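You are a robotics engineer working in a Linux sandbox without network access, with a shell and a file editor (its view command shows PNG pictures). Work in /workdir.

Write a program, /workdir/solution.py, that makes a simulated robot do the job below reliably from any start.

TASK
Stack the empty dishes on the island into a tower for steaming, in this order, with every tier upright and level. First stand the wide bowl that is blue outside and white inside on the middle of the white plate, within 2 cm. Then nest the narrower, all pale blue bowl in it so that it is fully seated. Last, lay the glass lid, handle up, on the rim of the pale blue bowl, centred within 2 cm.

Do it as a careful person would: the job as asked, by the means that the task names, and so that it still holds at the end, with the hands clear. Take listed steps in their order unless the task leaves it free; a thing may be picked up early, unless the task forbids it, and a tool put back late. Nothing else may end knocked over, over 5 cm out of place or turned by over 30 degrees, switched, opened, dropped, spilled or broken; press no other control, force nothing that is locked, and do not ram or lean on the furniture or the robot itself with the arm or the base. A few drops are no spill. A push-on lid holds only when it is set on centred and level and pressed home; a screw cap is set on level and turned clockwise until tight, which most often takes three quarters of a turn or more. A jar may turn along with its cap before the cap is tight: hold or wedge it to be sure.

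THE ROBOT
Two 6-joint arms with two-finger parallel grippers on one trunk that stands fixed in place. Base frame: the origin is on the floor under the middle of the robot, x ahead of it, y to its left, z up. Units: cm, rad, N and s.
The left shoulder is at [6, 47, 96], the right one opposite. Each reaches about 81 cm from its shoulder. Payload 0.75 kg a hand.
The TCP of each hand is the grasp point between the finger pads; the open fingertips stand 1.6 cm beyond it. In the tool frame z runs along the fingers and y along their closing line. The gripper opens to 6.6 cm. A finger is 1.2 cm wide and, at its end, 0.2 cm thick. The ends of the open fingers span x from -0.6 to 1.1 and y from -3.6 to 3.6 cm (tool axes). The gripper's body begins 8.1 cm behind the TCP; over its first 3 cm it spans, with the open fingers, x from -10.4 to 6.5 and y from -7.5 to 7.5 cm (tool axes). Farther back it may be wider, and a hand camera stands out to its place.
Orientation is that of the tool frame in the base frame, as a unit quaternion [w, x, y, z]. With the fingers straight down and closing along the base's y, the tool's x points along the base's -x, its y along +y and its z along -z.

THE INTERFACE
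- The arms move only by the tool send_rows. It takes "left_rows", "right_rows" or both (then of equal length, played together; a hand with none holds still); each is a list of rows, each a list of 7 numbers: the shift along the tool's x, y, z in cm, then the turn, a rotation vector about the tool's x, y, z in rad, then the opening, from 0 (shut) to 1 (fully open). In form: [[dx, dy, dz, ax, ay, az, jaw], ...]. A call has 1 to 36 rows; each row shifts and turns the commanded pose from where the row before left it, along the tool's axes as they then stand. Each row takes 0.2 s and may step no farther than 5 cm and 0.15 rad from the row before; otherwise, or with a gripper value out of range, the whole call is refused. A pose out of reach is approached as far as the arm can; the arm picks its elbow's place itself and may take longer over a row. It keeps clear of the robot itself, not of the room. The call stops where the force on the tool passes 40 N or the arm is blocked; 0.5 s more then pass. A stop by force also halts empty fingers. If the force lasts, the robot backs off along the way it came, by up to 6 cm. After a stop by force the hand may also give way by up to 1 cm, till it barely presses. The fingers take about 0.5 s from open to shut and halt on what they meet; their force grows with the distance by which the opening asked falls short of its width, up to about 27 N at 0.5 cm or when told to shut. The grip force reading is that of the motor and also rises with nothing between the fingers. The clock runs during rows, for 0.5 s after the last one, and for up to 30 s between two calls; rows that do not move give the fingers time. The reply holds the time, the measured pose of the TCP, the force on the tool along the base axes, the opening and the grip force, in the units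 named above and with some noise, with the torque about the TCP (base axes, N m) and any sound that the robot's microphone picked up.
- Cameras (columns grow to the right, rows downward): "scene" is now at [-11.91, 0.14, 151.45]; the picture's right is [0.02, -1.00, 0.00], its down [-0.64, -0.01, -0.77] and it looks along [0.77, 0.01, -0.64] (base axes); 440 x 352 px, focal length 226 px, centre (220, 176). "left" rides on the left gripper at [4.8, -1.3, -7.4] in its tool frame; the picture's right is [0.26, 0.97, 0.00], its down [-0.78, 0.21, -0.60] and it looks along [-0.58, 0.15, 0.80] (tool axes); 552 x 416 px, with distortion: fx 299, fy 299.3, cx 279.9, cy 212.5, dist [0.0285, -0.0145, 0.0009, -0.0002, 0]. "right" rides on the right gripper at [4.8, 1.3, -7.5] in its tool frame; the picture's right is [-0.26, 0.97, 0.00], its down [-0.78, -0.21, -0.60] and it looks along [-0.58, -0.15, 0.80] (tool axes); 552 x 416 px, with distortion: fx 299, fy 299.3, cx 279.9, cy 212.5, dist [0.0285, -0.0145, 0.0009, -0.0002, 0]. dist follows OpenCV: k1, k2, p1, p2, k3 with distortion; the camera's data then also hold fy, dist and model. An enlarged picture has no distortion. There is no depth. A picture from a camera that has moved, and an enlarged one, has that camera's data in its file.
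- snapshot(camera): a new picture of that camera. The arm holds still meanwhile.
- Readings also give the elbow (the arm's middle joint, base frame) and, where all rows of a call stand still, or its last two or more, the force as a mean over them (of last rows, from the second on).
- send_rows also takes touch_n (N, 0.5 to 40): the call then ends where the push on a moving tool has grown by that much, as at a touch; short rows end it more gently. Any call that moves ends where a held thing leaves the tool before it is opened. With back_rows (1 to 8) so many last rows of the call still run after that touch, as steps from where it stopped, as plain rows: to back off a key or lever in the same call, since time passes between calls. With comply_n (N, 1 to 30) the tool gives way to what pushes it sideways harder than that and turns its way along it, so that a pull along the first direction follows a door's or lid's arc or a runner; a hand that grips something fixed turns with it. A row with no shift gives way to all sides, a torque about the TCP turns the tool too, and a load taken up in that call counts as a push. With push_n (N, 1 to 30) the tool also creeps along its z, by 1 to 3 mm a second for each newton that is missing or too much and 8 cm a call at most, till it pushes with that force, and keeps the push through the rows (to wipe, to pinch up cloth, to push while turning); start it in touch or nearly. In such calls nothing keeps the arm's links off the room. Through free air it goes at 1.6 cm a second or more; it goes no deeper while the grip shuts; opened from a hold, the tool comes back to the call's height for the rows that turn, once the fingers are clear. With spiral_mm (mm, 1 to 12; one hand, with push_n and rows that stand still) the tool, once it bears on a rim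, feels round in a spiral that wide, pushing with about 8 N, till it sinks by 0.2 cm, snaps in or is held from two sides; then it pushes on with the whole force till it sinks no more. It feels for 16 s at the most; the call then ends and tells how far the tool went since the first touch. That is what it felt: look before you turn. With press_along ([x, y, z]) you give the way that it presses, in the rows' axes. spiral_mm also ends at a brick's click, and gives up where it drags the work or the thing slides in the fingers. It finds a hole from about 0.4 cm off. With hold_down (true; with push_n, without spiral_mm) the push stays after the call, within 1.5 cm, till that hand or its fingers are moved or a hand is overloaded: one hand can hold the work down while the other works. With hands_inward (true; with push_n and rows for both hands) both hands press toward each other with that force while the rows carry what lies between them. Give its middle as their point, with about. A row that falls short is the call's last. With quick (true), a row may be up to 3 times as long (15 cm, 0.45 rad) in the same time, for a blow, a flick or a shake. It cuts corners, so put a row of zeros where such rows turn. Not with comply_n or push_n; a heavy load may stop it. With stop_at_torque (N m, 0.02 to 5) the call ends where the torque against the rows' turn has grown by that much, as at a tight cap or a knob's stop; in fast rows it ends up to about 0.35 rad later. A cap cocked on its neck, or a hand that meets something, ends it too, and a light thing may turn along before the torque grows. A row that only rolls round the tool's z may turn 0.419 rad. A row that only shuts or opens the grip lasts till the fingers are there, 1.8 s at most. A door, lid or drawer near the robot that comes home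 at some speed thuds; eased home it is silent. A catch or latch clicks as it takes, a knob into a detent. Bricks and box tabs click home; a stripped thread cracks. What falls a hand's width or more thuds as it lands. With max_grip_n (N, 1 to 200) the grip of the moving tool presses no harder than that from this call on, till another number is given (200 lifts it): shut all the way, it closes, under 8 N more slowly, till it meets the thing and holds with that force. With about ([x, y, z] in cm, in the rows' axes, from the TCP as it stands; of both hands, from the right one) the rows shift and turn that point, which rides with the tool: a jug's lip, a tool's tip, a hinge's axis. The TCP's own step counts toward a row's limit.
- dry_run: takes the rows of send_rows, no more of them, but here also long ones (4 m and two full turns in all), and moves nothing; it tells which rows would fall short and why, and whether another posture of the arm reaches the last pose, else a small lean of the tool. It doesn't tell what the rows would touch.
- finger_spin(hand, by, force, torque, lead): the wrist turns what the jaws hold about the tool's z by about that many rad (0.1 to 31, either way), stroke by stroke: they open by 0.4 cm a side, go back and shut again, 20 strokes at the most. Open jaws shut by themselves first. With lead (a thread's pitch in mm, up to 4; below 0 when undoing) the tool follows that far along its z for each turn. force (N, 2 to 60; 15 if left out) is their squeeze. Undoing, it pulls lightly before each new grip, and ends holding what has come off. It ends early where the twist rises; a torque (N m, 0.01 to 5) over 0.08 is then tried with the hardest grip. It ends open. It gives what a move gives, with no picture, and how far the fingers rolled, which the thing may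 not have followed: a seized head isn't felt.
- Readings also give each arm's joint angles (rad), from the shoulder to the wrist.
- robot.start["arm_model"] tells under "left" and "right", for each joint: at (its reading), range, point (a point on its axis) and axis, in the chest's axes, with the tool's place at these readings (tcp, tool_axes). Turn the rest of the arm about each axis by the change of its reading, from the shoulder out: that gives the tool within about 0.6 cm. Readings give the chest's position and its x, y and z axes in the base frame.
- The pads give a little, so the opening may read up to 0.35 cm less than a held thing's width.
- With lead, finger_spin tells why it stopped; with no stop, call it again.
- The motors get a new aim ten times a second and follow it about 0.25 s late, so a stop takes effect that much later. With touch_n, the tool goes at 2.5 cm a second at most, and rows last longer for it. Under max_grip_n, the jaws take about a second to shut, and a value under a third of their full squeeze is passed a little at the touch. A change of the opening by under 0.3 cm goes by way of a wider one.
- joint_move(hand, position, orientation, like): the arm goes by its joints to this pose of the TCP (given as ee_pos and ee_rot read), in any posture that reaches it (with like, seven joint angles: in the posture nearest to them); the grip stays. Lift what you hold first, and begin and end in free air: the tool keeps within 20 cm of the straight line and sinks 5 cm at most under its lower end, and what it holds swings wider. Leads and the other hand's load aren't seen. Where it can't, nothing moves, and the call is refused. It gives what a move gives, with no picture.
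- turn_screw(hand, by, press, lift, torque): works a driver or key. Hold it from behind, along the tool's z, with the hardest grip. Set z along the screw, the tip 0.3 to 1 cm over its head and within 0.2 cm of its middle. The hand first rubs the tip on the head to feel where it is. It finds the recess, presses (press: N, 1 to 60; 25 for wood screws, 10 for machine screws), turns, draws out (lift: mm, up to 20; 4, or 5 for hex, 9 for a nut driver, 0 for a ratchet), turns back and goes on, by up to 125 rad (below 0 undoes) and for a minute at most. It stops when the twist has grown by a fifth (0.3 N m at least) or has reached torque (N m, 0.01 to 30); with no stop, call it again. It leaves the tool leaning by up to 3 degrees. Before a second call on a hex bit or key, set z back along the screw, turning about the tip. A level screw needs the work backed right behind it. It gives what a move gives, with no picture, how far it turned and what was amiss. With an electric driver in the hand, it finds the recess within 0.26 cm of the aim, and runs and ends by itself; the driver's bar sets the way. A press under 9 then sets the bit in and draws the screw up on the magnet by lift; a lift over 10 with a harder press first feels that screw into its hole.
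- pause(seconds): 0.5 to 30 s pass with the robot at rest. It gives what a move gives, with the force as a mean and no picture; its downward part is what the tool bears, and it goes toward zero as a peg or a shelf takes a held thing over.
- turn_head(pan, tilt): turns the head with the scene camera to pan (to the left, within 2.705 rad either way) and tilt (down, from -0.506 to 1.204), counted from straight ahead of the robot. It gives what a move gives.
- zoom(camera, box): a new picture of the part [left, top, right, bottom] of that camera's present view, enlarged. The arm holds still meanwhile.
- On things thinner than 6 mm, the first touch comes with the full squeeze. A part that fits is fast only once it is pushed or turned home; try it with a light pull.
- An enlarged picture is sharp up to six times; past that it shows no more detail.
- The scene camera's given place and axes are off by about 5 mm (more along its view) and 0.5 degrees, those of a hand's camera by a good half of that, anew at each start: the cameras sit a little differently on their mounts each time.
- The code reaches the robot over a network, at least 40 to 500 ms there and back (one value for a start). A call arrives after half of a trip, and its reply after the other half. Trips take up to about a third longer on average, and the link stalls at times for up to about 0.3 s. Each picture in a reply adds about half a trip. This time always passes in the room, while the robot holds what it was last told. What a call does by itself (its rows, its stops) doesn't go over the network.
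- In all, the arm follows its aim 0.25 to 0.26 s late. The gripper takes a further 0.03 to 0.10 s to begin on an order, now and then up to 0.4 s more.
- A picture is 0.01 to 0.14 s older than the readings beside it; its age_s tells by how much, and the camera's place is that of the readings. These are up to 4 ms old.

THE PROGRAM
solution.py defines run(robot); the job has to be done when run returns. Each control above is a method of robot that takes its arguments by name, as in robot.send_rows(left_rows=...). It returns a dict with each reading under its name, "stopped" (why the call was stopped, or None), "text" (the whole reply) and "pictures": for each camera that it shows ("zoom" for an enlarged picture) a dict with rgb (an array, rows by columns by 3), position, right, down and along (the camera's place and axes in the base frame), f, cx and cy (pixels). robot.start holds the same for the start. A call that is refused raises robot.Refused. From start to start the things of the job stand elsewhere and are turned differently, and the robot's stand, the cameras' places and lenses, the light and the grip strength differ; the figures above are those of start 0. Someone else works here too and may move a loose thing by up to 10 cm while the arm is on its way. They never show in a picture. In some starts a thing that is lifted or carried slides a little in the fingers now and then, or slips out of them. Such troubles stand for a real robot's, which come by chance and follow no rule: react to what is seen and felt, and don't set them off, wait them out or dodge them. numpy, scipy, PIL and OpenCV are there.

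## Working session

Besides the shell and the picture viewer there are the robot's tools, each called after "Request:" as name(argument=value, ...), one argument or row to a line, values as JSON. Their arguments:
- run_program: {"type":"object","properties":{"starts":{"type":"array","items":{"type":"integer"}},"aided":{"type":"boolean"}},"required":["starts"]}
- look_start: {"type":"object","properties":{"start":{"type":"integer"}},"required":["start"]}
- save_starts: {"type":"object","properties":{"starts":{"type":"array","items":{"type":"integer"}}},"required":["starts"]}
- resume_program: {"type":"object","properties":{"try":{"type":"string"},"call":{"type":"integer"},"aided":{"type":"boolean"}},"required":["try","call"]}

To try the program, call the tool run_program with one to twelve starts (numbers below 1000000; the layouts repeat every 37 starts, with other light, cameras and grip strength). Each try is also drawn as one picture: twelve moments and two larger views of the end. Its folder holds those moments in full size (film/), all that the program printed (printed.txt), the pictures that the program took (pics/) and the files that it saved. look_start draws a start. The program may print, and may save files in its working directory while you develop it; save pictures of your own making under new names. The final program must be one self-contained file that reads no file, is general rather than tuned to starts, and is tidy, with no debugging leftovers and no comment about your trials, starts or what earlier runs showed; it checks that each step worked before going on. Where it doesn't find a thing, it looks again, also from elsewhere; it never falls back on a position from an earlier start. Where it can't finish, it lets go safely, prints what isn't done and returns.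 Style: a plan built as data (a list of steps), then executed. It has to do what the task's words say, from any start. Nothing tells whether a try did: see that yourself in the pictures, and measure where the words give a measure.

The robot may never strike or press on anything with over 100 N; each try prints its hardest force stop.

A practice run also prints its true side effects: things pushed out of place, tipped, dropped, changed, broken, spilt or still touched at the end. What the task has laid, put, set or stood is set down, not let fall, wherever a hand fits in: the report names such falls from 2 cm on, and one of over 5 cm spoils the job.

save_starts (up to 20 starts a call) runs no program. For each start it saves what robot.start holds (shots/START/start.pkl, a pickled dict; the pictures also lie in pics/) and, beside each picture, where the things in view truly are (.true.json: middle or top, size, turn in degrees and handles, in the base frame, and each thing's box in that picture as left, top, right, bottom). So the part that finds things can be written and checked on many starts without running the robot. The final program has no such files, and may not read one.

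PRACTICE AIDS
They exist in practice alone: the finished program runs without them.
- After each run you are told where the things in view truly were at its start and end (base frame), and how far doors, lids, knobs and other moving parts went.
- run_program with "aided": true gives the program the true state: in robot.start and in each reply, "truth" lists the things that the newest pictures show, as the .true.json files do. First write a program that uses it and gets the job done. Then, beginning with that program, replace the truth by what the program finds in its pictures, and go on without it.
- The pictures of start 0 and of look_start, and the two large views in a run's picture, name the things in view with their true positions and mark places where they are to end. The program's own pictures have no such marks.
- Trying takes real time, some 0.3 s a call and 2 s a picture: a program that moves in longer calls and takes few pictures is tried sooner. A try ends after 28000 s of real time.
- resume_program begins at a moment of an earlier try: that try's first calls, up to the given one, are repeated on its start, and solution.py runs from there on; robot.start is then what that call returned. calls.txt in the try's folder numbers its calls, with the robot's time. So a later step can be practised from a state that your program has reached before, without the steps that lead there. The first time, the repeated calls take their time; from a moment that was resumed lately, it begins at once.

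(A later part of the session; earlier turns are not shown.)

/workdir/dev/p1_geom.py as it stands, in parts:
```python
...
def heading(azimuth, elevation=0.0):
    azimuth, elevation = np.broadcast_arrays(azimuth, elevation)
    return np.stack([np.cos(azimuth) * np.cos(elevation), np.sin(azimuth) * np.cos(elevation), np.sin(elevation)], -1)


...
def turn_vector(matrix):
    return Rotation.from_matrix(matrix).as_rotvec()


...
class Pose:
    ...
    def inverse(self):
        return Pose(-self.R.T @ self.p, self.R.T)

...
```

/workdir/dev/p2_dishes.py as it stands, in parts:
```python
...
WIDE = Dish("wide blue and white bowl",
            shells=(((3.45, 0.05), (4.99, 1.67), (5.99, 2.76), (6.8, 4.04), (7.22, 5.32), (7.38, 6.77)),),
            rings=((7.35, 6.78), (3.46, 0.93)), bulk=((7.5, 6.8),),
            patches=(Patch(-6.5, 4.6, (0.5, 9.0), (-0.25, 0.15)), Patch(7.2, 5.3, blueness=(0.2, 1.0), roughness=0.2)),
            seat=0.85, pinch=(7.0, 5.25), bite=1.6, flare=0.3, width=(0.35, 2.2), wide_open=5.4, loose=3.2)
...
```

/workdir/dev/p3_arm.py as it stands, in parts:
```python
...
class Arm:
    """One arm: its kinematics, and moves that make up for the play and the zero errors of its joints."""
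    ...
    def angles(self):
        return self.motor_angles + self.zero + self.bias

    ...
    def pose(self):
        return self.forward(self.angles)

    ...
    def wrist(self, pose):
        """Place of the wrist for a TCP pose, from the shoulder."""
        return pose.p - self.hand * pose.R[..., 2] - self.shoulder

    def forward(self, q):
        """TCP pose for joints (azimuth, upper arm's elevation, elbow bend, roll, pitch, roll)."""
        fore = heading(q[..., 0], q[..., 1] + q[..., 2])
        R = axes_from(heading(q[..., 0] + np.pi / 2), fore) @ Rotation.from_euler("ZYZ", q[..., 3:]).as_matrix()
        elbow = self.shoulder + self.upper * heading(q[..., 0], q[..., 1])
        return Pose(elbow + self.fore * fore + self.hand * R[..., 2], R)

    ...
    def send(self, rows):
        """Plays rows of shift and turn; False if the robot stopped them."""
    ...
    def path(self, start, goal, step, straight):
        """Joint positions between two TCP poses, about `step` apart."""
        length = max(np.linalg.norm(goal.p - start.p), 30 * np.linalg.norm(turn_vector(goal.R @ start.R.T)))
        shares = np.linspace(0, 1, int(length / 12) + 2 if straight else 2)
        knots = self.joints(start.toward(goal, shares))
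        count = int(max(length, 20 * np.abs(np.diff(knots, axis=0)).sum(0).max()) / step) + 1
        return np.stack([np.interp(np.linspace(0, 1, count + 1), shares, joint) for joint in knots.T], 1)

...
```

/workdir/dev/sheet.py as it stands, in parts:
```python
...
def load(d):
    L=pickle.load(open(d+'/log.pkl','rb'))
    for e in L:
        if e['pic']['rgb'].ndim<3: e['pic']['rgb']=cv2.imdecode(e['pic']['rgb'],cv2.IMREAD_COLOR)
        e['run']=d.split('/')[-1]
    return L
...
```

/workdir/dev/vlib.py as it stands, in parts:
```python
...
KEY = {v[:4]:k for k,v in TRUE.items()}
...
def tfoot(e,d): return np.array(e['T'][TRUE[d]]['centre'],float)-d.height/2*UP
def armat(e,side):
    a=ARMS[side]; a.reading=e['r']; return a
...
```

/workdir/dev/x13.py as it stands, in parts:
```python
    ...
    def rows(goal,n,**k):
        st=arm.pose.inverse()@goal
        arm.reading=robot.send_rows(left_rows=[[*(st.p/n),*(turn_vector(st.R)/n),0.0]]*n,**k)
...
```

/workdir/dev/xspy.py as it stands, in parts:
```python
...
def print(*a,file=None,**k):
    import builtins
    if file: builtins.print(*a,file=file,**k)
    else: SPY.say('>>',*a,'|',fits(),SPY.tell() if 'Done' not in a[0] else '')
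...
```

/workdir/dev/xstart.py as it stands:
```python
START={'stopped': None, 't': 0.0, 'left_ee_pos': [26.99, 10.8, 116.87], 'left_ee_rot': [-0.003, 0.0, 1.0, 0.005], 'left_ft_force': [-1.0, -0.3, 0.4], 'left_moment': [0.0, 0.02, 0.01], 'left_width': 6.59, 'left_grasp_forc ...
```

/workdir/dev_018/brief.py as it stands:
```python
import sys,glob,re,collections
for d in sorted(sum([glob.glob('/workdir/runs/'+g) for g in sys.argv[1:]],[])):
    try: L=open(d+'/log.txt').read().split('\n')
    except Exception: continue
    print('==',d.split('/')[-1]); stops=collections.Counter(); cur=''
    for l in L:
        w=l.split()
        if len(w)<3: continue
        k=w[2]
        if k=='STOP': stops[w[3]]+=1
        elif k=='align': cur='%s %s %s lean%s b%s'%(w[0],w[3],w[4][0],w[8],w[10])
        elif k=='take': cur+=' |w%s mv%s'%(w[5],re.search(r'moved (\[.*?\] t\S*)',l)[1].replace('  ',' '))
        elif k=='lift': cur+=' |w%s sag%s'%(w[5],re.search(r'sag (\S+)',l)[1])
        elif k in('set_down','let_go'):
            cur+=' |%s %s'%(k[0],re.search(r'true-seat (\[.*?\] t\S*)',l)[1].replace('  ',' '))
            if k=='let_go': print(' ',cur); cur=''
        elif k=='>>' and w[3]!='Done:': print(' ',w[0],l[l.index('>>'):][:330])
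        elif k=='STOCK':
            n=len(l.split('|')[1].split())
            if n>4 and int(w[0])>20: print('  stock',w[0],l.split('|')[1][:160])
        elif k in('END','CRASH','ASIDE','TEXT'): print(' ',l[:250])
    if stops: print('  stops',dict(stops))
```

```bash
cd /workdir/dev; python3 brief.py '028*'
```

```text
== 028_start38
  43 >> wide blue and white bowl: the arm was stopped while carrying it |  side[66.9 10.3 91.4]t0 cere[ 46.7 -13.9  92.6]t2 pale[53.   28.6  91.45]t0 sauc[ 69.  -11.4  91.4]t0
  22 cere l lean-55 b0.71>0.85 |w1.55 mv[-0.2 0.2 0.1] t2 |s [ 0.66 -1.41 0.1 ] t2 |l [ 0.66 -1.51 0. ] t0
  91 >> wide blue and white bowl: the arm was stopped while carrying it |  side[66.9 10.3 91.4]t0 cere[ 46.6 -14.2  93. ]t1 pale[53.   28.6  91.45]t0 sauc[ 69.  -11.4  91.4]t0
  71 cere l lean-55 b0.67>0.83 |w1.53 mv[-0.2 0.1 0.1] t2 |s [ 0.92 -1.22 0.1 ] t1 |l [ 1.02 -1.32 0. ] t0
  117 cere r lean0 b0.98>0.87 |w1.04 mv[-0.1 0.3 0. ] t1 |slid0.3 |w0.97 sag6 |s [ 0.3 -1. -0. ] t1 |l [ 0.3 -0.9 -0. ] t0
  172 267s   SLID bring_cere [ 0.9 -1.   2. ] h 6.1 t 18 w 1.16 since 9.1s
  156 cere l lean-50 b1.07>0.75 |w1.45 mv[0.6 0.4 0.2] t3 |slid0.1 |w1.45 sag2 |s [-0.8 0.  0.2] t3 |l [-0.7 -0.1 0. ] t0
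  250 416s   SLID bring_pale [ 0.8 -1.4 -0.4] h 9.9 t 1 w 1.22 since 10.0s
  235 pale l lean-55 b0.90>0.82 |w1.21 mv[0.6 0.5 0.1] t2 |slid0.2 |w1.23 sag1 |s [ 0.2 -0.1 0.1] t3 |l [0.1 0.1 0. ] t0
  293 484s   SLID bring_sauc [ 0.7  0.5 -1.1] h 6.3 t 1 w 3.63 since 7.8s
  278 sauc r lean-60 b0.79>0.93 |w3.67 mv[-0.1 0.  0. ] t0 |slid0.7 |w3.63 sag3 |s [ 0.6 -1.1 -0. ] t0 |l [ 0.6 -1.1 -0. ] t0
  335 539s   SLID bring_sauc [ 0.4 -1.8 -0.5] h 15.7 t 7 w 3.5 since 10.9s
  319 sauc l lean-65 b0.94>0.71 |w3.64 mv[0. 0. 0.] t0 |slid0.2 |w3.64 sag0 |s [-0.1 -0.1 0. ] t0 |l [-0.1 -0.1 0. ] t0
  END 363 584s off [0.4, 0.1, 0.1] z [92.0, 92.85, 101.2] ['0', '0', '0', '0']
  stops {'try_hold_cere': 7}
```

```bash
cd /workdir/dev; sed -n 5,24p ../runs/028_start38/log.txt | cut -c1-220; sed -n 30,46p ../runs/028_start38/calls.txt; python3 - <<'E'
from vlib import *
L=pickle.load(open('../runs/028_start38/log.pkl','rb'))
for e in L:
    if 28<e['n']<50 and e['tag']!='stock':
        a=armat(e,'left'); print(e['n'],e['tag'],np.degrees(a.angles),a.pose.p,e['r']['left_ft_force'],e['r']['left_width'],tfoot(e,WIDE))
E
```

```text
22 17s   align    cere left cost 4.3 lean -55 bend 0.71>0.85 bias [-1.2  0.2 -0.1  3.2 -0.   2.7] | C0.89/174 C0.90/178
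35 33s   take     cere w 1.55 moved [-0.2  0.2  0.1] t2 | C0.97/231 C0.95/217
37 35s   STOP try_hold_cere stopped in row 3 (left hand): 
38 42s   STOP try_hold_cere stopped in row 30 (left hand):
40 49s   STOP try_hold_cere stopped in row 3 (left hand): 
42 56s   STOP try_hold_cere stopped in row 8 (left hand): 
43 62s >> wide blue and white bowl: the arm was stopped while carrying it |  side[66.9 10.3 91.4]t0 cere[ 46.7 -13.9  92.6]t2 pale[53.   28.6  91.45]t0 sauc[ 69.  -11.4  91.4]t0
52 86s   press    cere w 1.54 true-seat [ 0.66 -1.41  0.1 ] t2 est [0.06 0.2  1.71] t1 | C0.96/221
53 86s   set_down cere w 1.54 true-seat [ 0.66 -1.41  0.1 ] t2 est [ 0.05 -0.35 -0.  ] t2 | C0.94/219
53 86s   put_back cere w 1.54 true-seat [ 0.66 -1.41  0.1 ] t2 est [ 0.05 -0.35 -0.  ] t2 | 
61 99s   let_go   cere w 6.57 true-seat [ 0.66 -1.51  0.  ] t0 est [ 0.05 -0.35 -0.  ] t2 | 
65 99s STOCK side[-0.3  1.2  0. ] t0/0 cere[-0.8  1.2  0. ] t0/0 pale[-0.1  1.3 -0. ] t0/0 sauc[-0.8  1.1  0. ] t0/0 | S1.00/113 C0.98/257 P0.95/265 L0.80/249
67 99s ASIDE [41.   1.  91.4] 3.351975028691798
71 110s   align    cere left cost 4.6 lean -55 bend 0.67>0.83 bias [-1.2  0.1 -0.1  3.7 -0.3  2.8] | C0.93/191 C0.91/182
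84 125s   take     cere w 1.53 moved [-0.2  0.1  0.1] t2 | C0.97/231 C0.94/218
86 133s   STOP try_hold_cere stopped in row 9 (left hand): 
88 142s   STOP try_hold_cere stopped in row 8 (left hand): 
90 149s   STOP try_hold_cere stopped in row 7 (left hand): 
91 154s >> wide blue and white bowl: the arm was stopped while carrying it |  side[66.9 10.3 91.4]t0 cere[ 46.6 -14.2  93. ]t1 pale[53.   28.6  91.45]t0 sauc[ 69.  -11.4  91.4]t0
98 176s   press    cere w 1.52 true-seat [ 0.92 -1.22  0.1 ] t1 est [-0.08  0.3   1.42] t0 | C0.94/229
30 28.7 s send_rows
31 29.5 s send_rows
32 29.6 s zoom
33 30.6 s send_rows
34 31.4 s send_rows
35 32.8 s send_rows
36 34.4 s send_rows
37 35.4 s send_rows
38 42.2 s send_rows
39 47.6 s send_rows
40 48.6 s send_rows
41 54.0 s send_rows
42 56.1 s send_rows
43 61.6 s send_rows
44 63.4 s send_rows
45 63.5 s zoom
46 66.6 s send_rows
32 take_cere [-55.14  31.04 -40.48  36.2   32.86 -72.22] [51.77 -7.51 95.47] [5.8, -8.3, 2.9] 5.38 [ 47.4 -14.6  91.4]
45 set_down_cere [-55.19  32.93 -40.2   34.48  35.04 -70.44] [51.53 -7.13 97.39] [1.3, -3.3, -12.3] 1.54 [ 47.1 -13.9  93.2]
```

```bash
cd /workdir/dev; cat > x17.py <<'E'

import pickle, types
np.set_printoptions(precision=2, suppress=True, linewidth=200)
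def run(robot):
    out=open('log.txt','w')
    arm=Arm(types.SimpleNamespace(start=START),'left'); arm.reading=robot.start; arm.opening=0; arm.robot=robot
    def tq():
        f=np.array(arm.reading['left_ft_force']); q=arm.angles; y=heading(q[0]+np.pi/2)
        return np.array([np.cross(arm.wrist(arm.pose)/100,f)@y, np.cross(arm.fore/100*heading(q[0],q[1]+q[2]),f)@y, np.linalg.norm(f)])
    cmd=[arm.angles.copy()]; q0=arm.angles.copy()
    def go(steps,tag,show=True):
        aims=[cmd[0]]
        for s,e in steps: aims.append(aims[-1]+np.radians([0,s,e,0,0,0]))
        poses=arm.forward(np.array(aims)); rows=[]
        for i in range(1,len(aims)):
            st=poses[i-1].inverse()@poses[i]; rows.append(np.r_[st.p,turn_vector(st.R)])
        ok=arm.send(rows); cmd[0]=aims[-1] if ok else arm.angles.copy()
        if show: print(tag.ljust(8),steps if len(steps)<3 else len(steps),'ok  ' if ok else 'STOP','dq',np.degrees(arm.angles-q0)[1:5],'cmd',np.degrees(cmd[0]-q0)[1:3],'tau,|F|',tq(),(arm.reading['stopped'] or '')[:230],file=out,flush=True)
        return ok
    go([(0,0)],'rest')
    for s,e in [(1,0),(0,1),(0,1),(1,0.5),(1,0.5),(1,0.5),(1,0.5),(1,0.5),(1,0),(1,0),(1,0),(-1.5,0),(0,-1),(0,-1),(0,-1),(0,-1),(1.5,0),(0,1),(0,1),(-1.5,0),(-1.5,0),(-1.5,0),(0,1),(0,1),(0,-1),(0,-1)]:
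        go([(s,e)],'one')
E
cat p1_geom.py p3_arm.py xstart.py x17.py > ../solution.py
```

```text
(no output)
```

Request:
resume_program(
  try="028_start38",
  call=35,
)

```text
start 38: the program ran to its end; ended at 56 s after 27 calls; force stops 2, the hardest at 40 N; side effects: spare bowl is still touched; picture: runs/029_start38/film.png
truly, at the start (base frame, cm): cereal bowl middle [47.4, -14.6, 94.8], turned -172.0 degrees; side plate middle [66.9, 10.3, 92.4], turned 4.0 degrees; pale blue serving bowl middle [53.0, 28.6, 95.6], turned -90.0 degrees; spare bowl top [47.4, -14.6, 92.2], turned -172.0 degrees; saucepan lid middle [69.0, -11.4, 94.3], turned -90.0 degrees; vent key middle [43.1, -25.2, 92.0], slid to -0.0 (shut 0.0, open 0.2)
truly, at the end (base frame, cm): cereal bowl middle [47.7, -14.9, 95.0], turned -175.0 degrees; side plate middle [66.9, 10.3, 92.4], turned 4.0 degrees; pale blue serving bowl middle [53.0, 28.6, 95.6], turned -90.0 degrees; spare bowl top [47.7, -15.0, 92.4], turned -175.0 degrees; saucepan lid middle [69.0, -11.4, 94.3], turned -90.0 degrees; island spoon drawer middle [55.4, 6.0, 75.5], slid to 0.0 (shut 0.0, open 36.0); skillet middle [53.3, -52.4, 100.5], turned 100.0 degrees; near burner grate middle [56.8, -52.1, 94.1], turned -90.0 degrees; downdraft vent middle [78.6, -25.6, 81.1], slid to -0.0 (shut 0.0, open 20.0)
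truly, parts that move: vent key slides from 0 (shut) to 2 (open) mm: -0 at the start, -0 to -0 on the way, -0 at the end; island spoon drawer slides from 0 (shut) to 360 (open) mm: 0 at the start, 0 to 0 on the way, 0 at the end; downdraft vent slides from 0 (shut) to 200 (open) mm: -0 at the start, -0 to -0 on the way, -0 at the end
```

```bash
cat /workdir/runs/029_start38/log.txt
```

```text
rest     [(0, 0)] ok   dq [0.   0.   0.   0.11] cmd [0. 0.] tau,|F| [ 0.88 -0.6  10.16] 
one      [(1, 0)] ok   dq [ 0.    0.   -0.23  0.11] cmd [1. 0.] tau,|F| [ 3.72  0.37 15.59] 
one      [(0, 1)] ok   dq [ 0.06  0.29 -0.69  0.23] cmd [1. 1.] tau,|F| [ 6.35  3.97 13.75] 
one      [(0, 1)] ok   dq [ 0.06  1.03 -0.69  0.23] cmd [1. 2.] tau,|F| [ 5.83  3.68 12.92] 
one      [(1, 0.5)] ok   dq [ 0.06  1.49 -0.63  0.23] cmd [2.  2.5] tau,|F| [ 9.28  4.21 16.66] 
one      [(1, 0.5)] ok   dq [ 0.17  1.49 -0.52  0.11] cmd [3. 3.] tau,|F| [11.71  4.27 25.49] 
one      [(1, 0.5)] ok   dq [ 0.17  2.23 -0.69  0.11] cmd [4.  3.5] tau,|F| [14.49  5.05 33.21] 
one      [(1, 0.5)] STOP dq [ 0.17  2.41 -0.29 -0.06] cmd [0.17 2.41] tau,|F| [ 1.63 -0.23 10.92] stopped in row 1 (left hand): the force on the tool passed its limit at 40 N (the readings are from after the stop); the commanded pose is now the measured one
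one      [(1, 0.5)] ok   dq [ 0.17  2.41 -0.52  0.23] cmd [1.17 2.91] tau,|F| [ 2.88  2.61 13.1 ] 
one      [(1, 0)] ok   dq [ 0.29  2.52 -1.09  0.23] cmd [2.17 2.91] tau,|F| [ 4.98  3.64 14.82] 
one      [(1, 0)] ok   dq [ 0.29  2.52 -0.23  0.23] cmd [3.17 2.91] tau,|F| [ 7.7   2.11 21.99] 
one      [(1, 0)] ok   dq [ 0.29  2.52 -0.52  0.23] cmd [4.17 2.91] tau,|F| [10.96  3.07 30.73] 
one      [(-1.5, 0)] ok   dq [ 0.4   2.52 -0.52  0.11] cmd [2.67 2.91] tau,|F| [ 5.69  0.96 21.39] 
one      [(0, -1)] ok   dq [ 0.4   1.89 -0.29  0.  ] cmd [2.67 1.91] tau,|F| [ 5.57 -0.71 36.28] 
one      [(0, -1)] ok   dq [ 0.4   0.63 -0.11  0.  ] cmd [2.67 0.91] tau,|F| [ 6.69  0.91 26.2 ] 
one      [(0, -1)] ok   dq [ 0.46 -0.29 -0.52 -0.06] cmd [ 2.67 -0.09] tau,|F| [ 7.29  0.6  31.53] 
one      [(0, -1)] ok   dq [ 0.46 -0.57 -0.29  0.11] cmd [ 2.67 -1.09] tau,|F| [ 6.8  -0.12 35.16] 
one      [(1.5, 0)] STOP dq [ 0.8  -1.09 -0.63  0.11] cmd [ 0.8  -1.09] tau,|F| [0.01 0.86 8.05] stopped in row 1 (left hand): the force on the tool passed its limit at 40 N (the readings are from after the stop); the commanded pose is now the measured one
one      [(0, 1)] ok   dq [ 0.8  -0.52 -0.8   0.4 ] cmd [ 0.8  -0.09] tau,|F| [-0.57  2.43 25.72] 
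one      [(0, 1)] ok   dq [ 0.8   0.69 -0.92  0.52] cmd [0.8  0.91] tau,|F| [-0.15  1.55 16.05] 
one      [(-1.5, 0)] ok   dq [-0.23  0.69 -0.52  0.34] cmd [-0.7   0.91] tau,|F| [-1.    1.15 16.2 ] 
one      [(-1.5, 0)] ok   dq [-0.34  0.69 -0.63  0.23] cmd [-2.2   0.91] tau,|F| [-6.88 -1.46 22.45] 
one      [(-1.5, 0)] ok   dq [-0.8   1.2  -0.4   0.23] cmd [-3.7   0.91] tau,|F| [-10.3   -2.63  30.34] 
one      [(0, 1)] ok   dq [-1.2   1.89 -0.69 -0.06] cmd [-3.7   1.91] tau,|F| [-8.59 -2.21 25.4 ] 
one      [(0, 1)] ok   dq [-1.72  2.69 -0.8   0.  ] cmd [-3.7   2.91] tau,|F| [-6.73 -0.33 32.99] 
one      [(0, -1)] ok   dq [-1.83  2.69 -0.11  0.  ] cmd [-3.7   1.91] tau,|F| [-6.83 -4.7  18.13] 
one      [(0, -1)] ok   dq [-1.6   2.29 -0.4  -0.4 ] cmd [-3.7   0.91] tau,|F| [-6.56 -5.62 26.71] 
```

```bash
cd /workdir/dev; python3 - <<'E'
s=open('x17.py').read()
s=s[:s.index("    go([(0,0)],'rest')")]+'''    arm.opening=5.4; go([(0,0)]*4,'open')
    for s,e in [(0.7,0.2)]*7+[(-0.7,-0.2)]*7: go([(s,e)],'empty')
    arm.opening=0; go([(0,0)]*4,'shut')
    go([(2,2)],'pre')
    for s,e in [(0.7,0.7)]*9: go([(s,e)],'load')
'''
s=s.replace("(arm.reading['stopped'] or '')[:230]","arm.reading['left_ft_force'],arm.reading['left_moment'],'z',arm.pose.p[2].round(1),[t['centre'][2] for t in arm.reading.get('truth') or [] if t['name']=='cereal bowl']")
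open('x18.py','w').write(s)
E
cat p1_geom.py p3_arm.py xstart.py x18.py > ../solution.py
```

```text
(no output)
```

Request:
resume_program(
  try="028_start38",
  call=35,
  aided=true,
)

```text
start 38: the program ran to its end; ended at 58 s after 26 calls; force stops 0; side effects: spare bowl is still touched; picture: runs/030_start38/film.png
truly, at the start (base frame, cm): cereal bowl middle [47.4, -14.6, 94.8], turned -172.0 degrees; side plate middle [66.9, 10.3, 92.4], turned 4.0 degrees; pale blue serving bowl middle [53.0, 28.6, 95.6], turned -90.0 degrees; spare bowl top [47.4, -14.6, 92.2], turned -172.0 degrees; saucepan lid middle [69.0, -11.4, 94.3], turned -90.0 degrees; vent key middle [43.1, -25.2, 92.0], slid to -0.0 (shut 0.0, open 0.2)
truly, at the end (base frame, cm): cereal bowl middle [48.9, -16.7, 100.6], turned -165.0 degrees; side plate middle [66.9, 10.3, 92.4], turned 4.0 degrees; pale blue serving bowl middle [53.0, 28.6, 95.6], turned -90.0 degrees; spare bowl top [48.9, -16.8, 98.0], turned -165.0 degrees; saucepan lid middle [69.0, -11.4, 94.3], turned -90.0 degrees; skillet middle [53.3, -52.4, 100.5], turned 100.0 degrees; near burner grate middle [56.8, -52.1, 94.1], turned -90.0 degrees; island spoon drawer middle [55.4, 6.0, 75.5], slid to 0.0 (shut 0.0, open 36.0); downdraft vent middle [78.6, -25.6, 81.1], slid to -0.0 (shut 0.0, open 20.0)
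truly, parts that move: vent key slides from 0 (shut) to 2 (open) mm: -0 at the start, -0 to -0 on the way, -0 at the end; island spoon drawer slides from 0 (shut) to 360 (open) mm: 0 at the start, 0 to 0 on the way, 0 at the end; downdraft vent slides from 0 (shut) to 200 (open) mm: -0 at the start, -0 to -0 on the way, -0 at the end
```

```bash
cat /workdir/runs/030_start38/log.txt
```

```text
open     4 ok   dq [0. 0. 0. 0.] cmd [0. 0.] tau,|F| [ 3.52 -0.41 21.63] [11.0, -18.5, -2.1] [0.38, 0.03, 0.23] z 95.8 [94.8]
empty    [(0.7, 0.2)] ok   dq [ 0.17 -0.11 -0.29  0.  ] cmd [0.7 0.2] tau,|F| [ 4.87  0.9  16.81] [9.2, -12.9, -5.6] [0.02, 0.07, 0.08] z 95.9 [94.8]
empty    [(0.7, 0.2)] ok   dq [ 0.86  0.   -0.8   0.11] cmd [1.4 0.4] tau,|F| [ 5.11  0.87 18.3 ] [9.1, -14.9, -5.5] [0.27, 0.2, 0.23] z 96.8 [94.8]
empty    [(0.7, 0.2)] ok   dq [ 1.66  0.   -0.52  0.11] cmd [2.1 0.6] tau,|F| [ 5.2   1.95 10.93] [4.7, -6.3, -7.6] [0.1, -0.05, 0.03] z 97.8 [94.8]
empty    [(0.7, 0.2)] ok   dq [2.41 0.11 0.11 0.11] cmd [2.8 0.8] tau,|F| [4.5  1.66 9.62] [4.1, -5.9, -6.4] [0.12, 0.19, 0.13] z 98.9 [94.8]
empty    [(0.7, 0.2)] ok   dq [ 3.09  0.23 -0.69  0.  ] cmd [3.5 1. ] tau,|F| [4.33 2.45 8.24] [-1.5, 0.2, -8.1] [0.18, 0.0, 0.11] z 99.8 [94.8]
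empty    [(0.7, 0.2)] ok   dq [ 4.18  0.29 -0.11 -0.29] cmd [4.2 1.2] tau,|F| [ 4.58  0.1  22.44] [11.9, -18.9, -2.2] [0.26, 0.28, 0.25] z 101.3 [94.8]
empty    [(0.7, 0.2)] ok   dq [ 4.41  0.69 -0.52  0.  ] cmd [4.9 1.4] tau,|F| [4.94 2.84 9.51] [-0.4, 1.4, -9.4] [-0.31, -0.08, -0.23] z 101.8 [94.8]
empty    [(-0.7, -0.2)] ok   dq [ 4.41  0.69  0.   -0.17] cmd [4.2 1.2] tau,|F| [ 2.75 -0.53 19.11] [9.8, -16.4, 0.4] [0.26, 0.28, 0.23] z 101.9 [94.8]
empty    [(-0.7, -0.2)] ok   dq [ 4.41  0.69 -0.23 -0.17] cmd [3.5 1. ] tau,|F| [ 1.25 -1.37 19.69] [9.4, -17.0, 3.2] [0.24, 0.28, 0.29] z 101.9 [94.8]
empty    [(-0.7, -0.2)] ok   dq [ 4.47  0.63 -0.63 -0.06] cmd [2.8 0.8] tau,|F| [-0.24  0.03  1.65] [-0.4, 1.6, 0.0] [-0.24, -0.19, -0.24] z 101.8 [94.8]
empty    [(-0.7, -0.2)] ok   dq [ 4.41  0.29 -0.52 -0.06] cmd [2.1 0.6] tau,|F| [-2.02 -2.1  11.31] [4.4, -8.3, 6.3] [0.21, 0.24, 0.23] z 101.5 [94.8]
empty    [(-0.7, -0.2)] ok   dq [ 3.9   0.11 -0.29 -0.17] cmd [1.4 0.4] tau,|F| [-2.76 -0.85  6.92] [-3.5, 4.9, 3.4] [0.22, 0.03, 0.12] z 100.8 [94.8]
empty    [(-0.7, -0.2)] ok   dq [ 2.98  0.11 -0.52 -0.17] cmd [0.7 0.2] tau,|F| [-2.68 -1.34  4.72] [-0.8, 0.7, 4.6] [0.04, 0.12, 0.06] z 99.6 [94.8]
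empty    [(-0.7, -0.2)] ok   dq [ 2.46 -0.17 -0.29 -0.29] cmd [0. 0.] tau,|F| [-2.56 -1.99  8.36] [2.4, -5.3, 6.0] [0.24, 0.2, 0.31] z 98.8 [94.8]
shut     4 ok   dq [ 2.29 -0.29 -0.29 -0.4 ] cmd [0. 0.] tau,|F| [-2.28  0.02 11.66] [-6.9, 9.3, 1.4] [-0.26, -0.15, -0.18] z 98.5 [95.1]
pre      [(2, 2)] ok   dq [2.29 0.63 0.11 0.  ] cmd [2. 2.] tau,|F| [ 2.5   2.77 15.56] [-7.9, 10.9, -7.8] [0.53, 0.04, 0.23] z 99.2 [95.4]
load     [(0.7, 0.7)] ok   dq [ 2.29  1.03 -0.29 -0.06] cmd [2.7 2.7] tau,|F| [ 5.4   3.61 13.22] [-4.1, 5.3, -11.4] [0.41, -0.07, 0.13] z 99.5 [95.8]
load     [(0.7, 0.7)] ok   dq [ 2.29  2.81 -0.92  0.11] cmd [3.4 3.4] tau,|F| [ 5.69  2.17 11.92] [5.4, -7.1, -7.9] [0.22, -0.03, -0.04] z 100.8 [97.3]
load     [(0.7, 0.7)] ok   dq [ 2.41  2.92 -0.63  0.11] cmd [4.1 4.1] tau,|F| [ 8.07  4.   14.07] [2.5, -2.6, -13.6] [0.32, -0.12, 0.08] z 101.1 [97.4]
load     [(0.7, 0.7)] ok   dq [ 2.41  3.5  -1.2   0.11] cmd [4.8 4.8] tau,|F| [10.58  4.42 20.33] [6.4, -11.5, -15.5] [0.29, -0.14, 0.06] z 101.5 [98.0]
load     [(0.7, 0.7)] ok   dq [ 2.46  4.41 -0.52  0.11] cmd [5.5 5.5] tau,|F| [12.57  3.17 39.4 ] [20.8, -31.2, -12.1] [0.51, 0.21, 0.29] z 102.3 [98.9]
load     [(0.7, 0.7)] ok   dq [ 2.46  4.53 -0.97  0.11] cmd [6.2 6.2] tau,|F| [ 1.8   3.21 25.17] [-13.0, 19.2, -9.8] [0.03, -0.33, -0.2] z 102.4 [98.8]
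load     [(0.7, 0.7)] ok   dq [ 2.46  4.98 -0.23  0.34] cmd [6.9 6.9] tau,|F| [3.34 1.8  6.03] [-0.5, -0.4, -6.0] [0.43, 0.19, 0.22] z 102.8 [99.4]
load     [(0.7, 0.7)] ok   dq [ 2.46  5.73 -0.4   0.34] cmd [7.6 7.6] tau,|F| [ 4.99  3.53 14.61] [-5.2, 7.2, -11.6] [0.15, -0.23, -0.06] z 103.4 [100.0]
load     [(0.7, 0.7)] ok   dq [ 2.58  6.3  -0.63  0.34] cmd [8.3 8.3] tau,|F| [ 7.12  3.84 12.81] [0.5, 0.2, -12.8] [0.19, -0.2, -0.01] z 104.0 [100.6]
```

View /workdir/runs/029_start38/film.png

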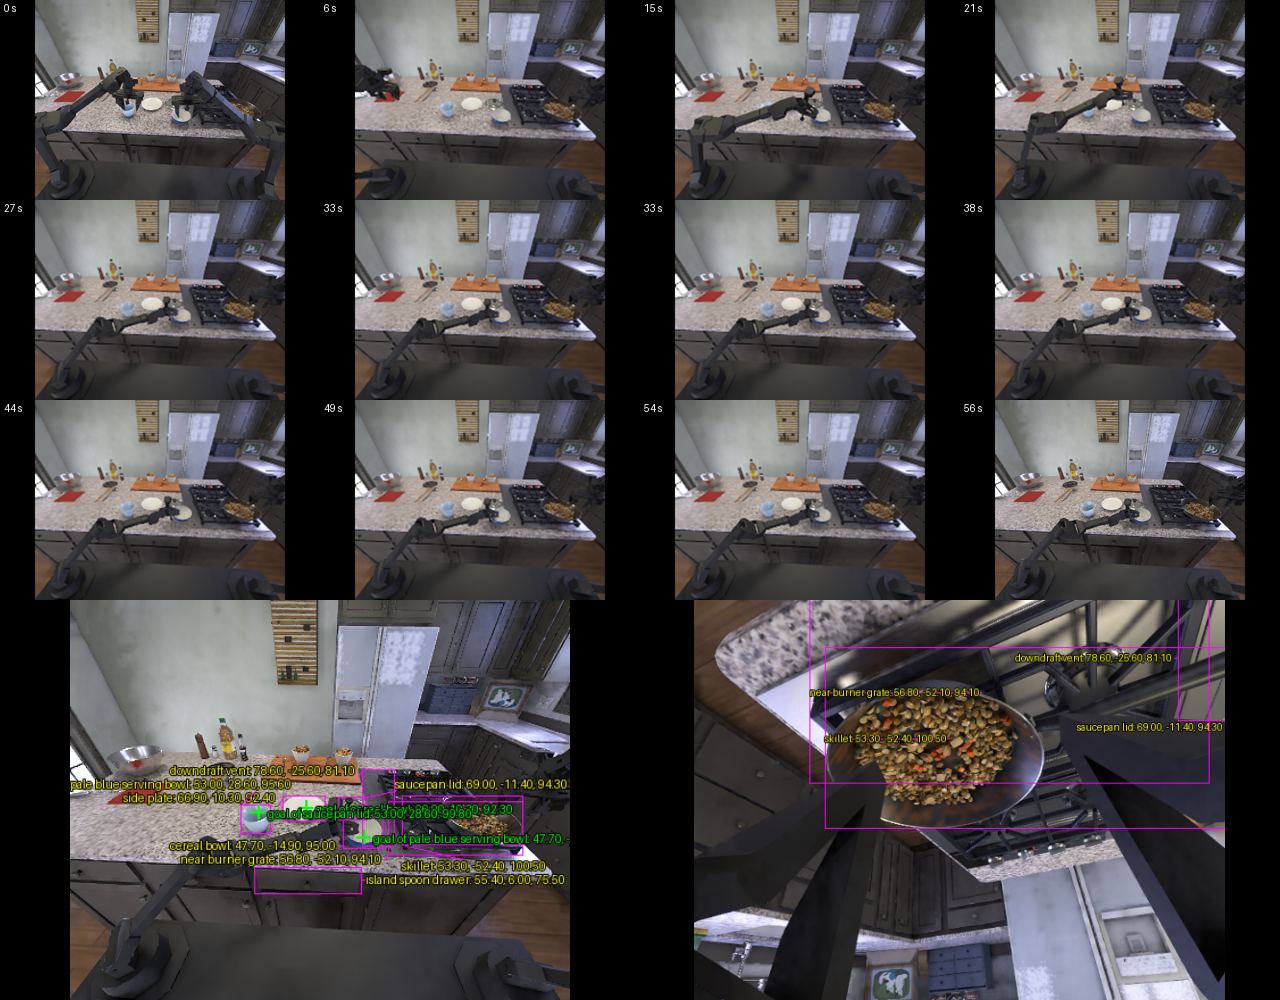

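```bash
cd /workdir/dev
cat > t_mom.py <<'E'
from vlib import *
import os
rows=[]
for d in sorted(glob.glob('../runs/01[6-8]*')+glob.glob('../runs/024*')+glob.glob('../runs/028*')+sum([glob.glob('../runs/'+g) for g in sys.argv[1:]],[])):
    if not os.path.exists(d+'/log.pkl') or not os.path.exists(d+'/log.txt'): continue
    L=pickle.load(open(d+'/log.pkl','rb')); T=[l.split() for l in open(d+'/log.txt')]
    side=None
    for i,w in enumerate(T):
        if len(w)<4: continue
        if w[2]=='align': side=w[4]; lean=w[8]
        if w[2]=='take':
            n=int(w[0]); e=[e for e in L if e['n']<=n][-1]; a=armat(e,side); q=a.angles; dish=KEY[w[3]]
            stops=0
            for v in T[i+1:]:
                if len(v)>3 and v[2]=='STOP' and v[3][:4] in('lift','try_'): stops+=1
                if len(v)>3 and v[2] in('lift','let_go'): break
            xe=a.upper*np.cos(q[1]); xw=xe+a.fore*np.cos(q[1]+q[2]); u=heading(q[0])
            xt=(a.pose.p-a.shoulder)@u; xd=(tfoot(e,dish)-a.shoulder)@u
            rows.append((w[3],0.75*xe+0.65*xw+0.5*xt+0.33*xd,d[8:],side[0],lean,-q[2],np.degrees(q[1]),xe,xw,xt,xd,stops))
for r in sorted(rows): 
    if r[1]>90: print('%s M%.0f %s %s lean%s b%.2f rise%.0f xe%.0f xw%.0f xt%.0f xd%.0f stops %d'%r)
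E
python3 t_mom.py
```

```text
cere M93 018_start0 r lean5 b0.70 rise41 xe23 xw53 xt52 xd47 stops 0
cere M95 018_start26 r lean5 b0.80 rise44 xe22 xw52 xt53 xd53 stops 0
cere M98 028_start38 l lean-50 b1.08 rise45 xe22 xw50 xt61 xd56 stops 0
cere M101 018_start26 l lean50 b0.91 rise39 xe24 xw53 xt56 xd63 stops 0
cere M104 018_start0 l lean45 b0.82 rise38 xe24 xw54 xt59 xd66 stops 0
cere M108 024_start38 l lean-40 b0.80 rise39 xe24 xw54 xt67 xd67 stops 0
cere M108 018_start15 l lean-25 b0.65 rise37 xe24 xw54 xt64 xd69 stops 0
cere M111 024_start38 l lean-45 b0.73 rise35 xe25 xw55 xt66 xd72 stops 0
cere M112 018_start38 l lean-45 b0.75 rise35 xe25 xw55 xt69 xd71 stops 1
cere M113 017_start1 l lean-45 b0.72 rise35 xe25 xw55 xt69 xd71 stops 1
cere M114 024_start38 l lean-45 b0.67 rise33 xe26 xw56 xt70 xd73 stops 1
cere M114 018_start3 l lean-45 b0.65 rise32 xe26 xw56 xt70 xd73 stops 0
cere M115 018_start11 l lean-45 b0.65 rise33 xe26 xw56 xt70 xd73 stops 0
cere M116 028_start38 l lean-55 b0.71 rise31 xe26 xw56 xt71 xd74 stops 4
cere M116 018_start38 l lean-50 b0.65 rise31 xe26 xw56 xt71 xd74 stops 13
cere M116 018_start38 l lean-50 b0.64 rise31 xe26 xw56 xt71 xd74 stops 9
cere M117 028_start38 l lean-55 b0.67 rise30 xe27 xw56 xt71 xd74 stops 3
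cere M117 017_start1 l lean-45 b0.53 rise29 xe27 xw57 xt71 xd74 stops 19
cere M119 017_start21 l lean-50 b0.47 rise26 xe28 xw57 xt72 xd76 stops 7
pale M91 018_start38 l lean-50 b1.04 rise46 xe21 xw50 xt53 xd47 stops 0
pale M91 024_start38 l lean-50 b0.93 rise42 xe23 xw52 xt50 xd44 stops 0
pale M91 024_start38 l lean-50 b1.04 rise46 xe21 xw50 xt53 xd47 stops 0
pale M93 018_start38 l lean-45 b0.85 rise41 xe23 xw53 xt53 xd46 stops 0
pale M94 028_start38 l lean-55 b0.90 rise40 xe24 xw53 xt53 xd47 stops 0
pale M95 017_start1 l lean-45 b0.77 rise39 xe24 xw54 xt54 xd48 stops 0
pale M96 017_start21 l lean-40 b0.76 rise39 xe24 xw54 xt54 xd49 stops 0
pale M99 018_start26 l lean-55 b0.93 rise40 xe23 xw52 xt60 xd54 stops 0
pale M102 018_start0 l lean-55 b0.78 rise36 xe25 xw54 xt59 xd55 stops 0
pale M108 024_start38 l lean-35 b0.66 rise39 xe24 xw54 xt65 xd68 stops 1
pale M110 018_start6 r lean35 b0.65 rise37 xe24 xw54 xt66 xd69 stops 0
sauc M93 018_start6 r lean-40 b1.25 rise55 xe18 xw46 xt60 xd60 stops 0
sauc M98 018_start3 l lean-20 b0.85 rise45 xe22 xw52 xt58 xd58 stops 0
sauc M99 016_start2 r lean-50 b1.21 rise50 xe20 xw48 xt63 xd63 stops 0
sauc M101 024_start38 l lean-65 b1.09 rise41 xe23 xw51 xt62 xd61 stops 0
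sauc M102 018_start19 r lean50 b0.81 rise37 xe24 xw54 xt58 xd58 stops 0
sauc M104 018_start38 l lean-60 b0.89 rise36 xe25 xw54 xt61 xd60 stops 1
sauc M104 018_start38 l lean-60 b0.88 rise36 xe25 xw54 xt61 xd60 stops 0
sauc M104 018_start15 l lean-40 b0.81 rise40 xe23 xw53 xt63 xd63 stops 0
sauc M106 024_start38 l lean-55 b0.95 rise40 xe23 xw53 xt65 xd65 stops 0
sauc M106 017_start1 l lean-65 b0.81 rise33 xe26 xw55 xt62 xd62 stops 0
sauc M107 028_start38 l lean-65 b0.93 rise36 xe25 xw53 xt65 xd64 stops 0
sauc M107 018_start15 r lean-35 b0.76 rise39 xe24 xw54 xt65 xd65 stops 0
sauc M107 024_start38 l lean-55 b0.73 rise43 xe22 xw52 xt68 xd68 stops 0
sauc M110 018_start11 r lean-70 b0.88 rise33 xe26 xw54 xt66 xd66 stops 0
sauc M112 018_start0 l lean-70 b0.69 rise27 xe27 xw57 xt65 xd66 stops 0
sauc M112 018_start3 r lean-50 b0.74 rise35 xe25 xw55 xt70 xd69 stops 0
sauc M113 017_start21 r lean-45 b0.66 rise34 xe25 xw55 xt70 xd70 stops 0
sauc M115 018_start26 l lean-70 b0.76 rise29 xe27 xw56 xt71 xd70 stops 0
sauc M115 028_start38 r lean-60 b0.79 rise33 xe26 xw55 xt72 xd72 stops 0
sauc M115 017_start1 r lean-55 b0.71 rise32 xe26 xw56 xt72 xd72 stops 0
sauc M116 018_start38 r lean-55 b0.70 rise32 xe26 xw56 xt72 xd72 stops 0
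sauc M116 024_start38 r lean-55 b0.69 rise32 xe26 xw56 xt72 xd72 stops 0
sauc M117 018_start26 r lean-60 b0.69 rise31 xe26 xw56 xt73 xd73 stops 0
sauc M117 018_start0 r lean-60 b0.69 rise31 xe26 xw56 xt73 xd73 stops 0
sauc M119 018_start26 r lean-60 b0.55 rise26 xe27 xw57 xt74 xd74 stops 14
```

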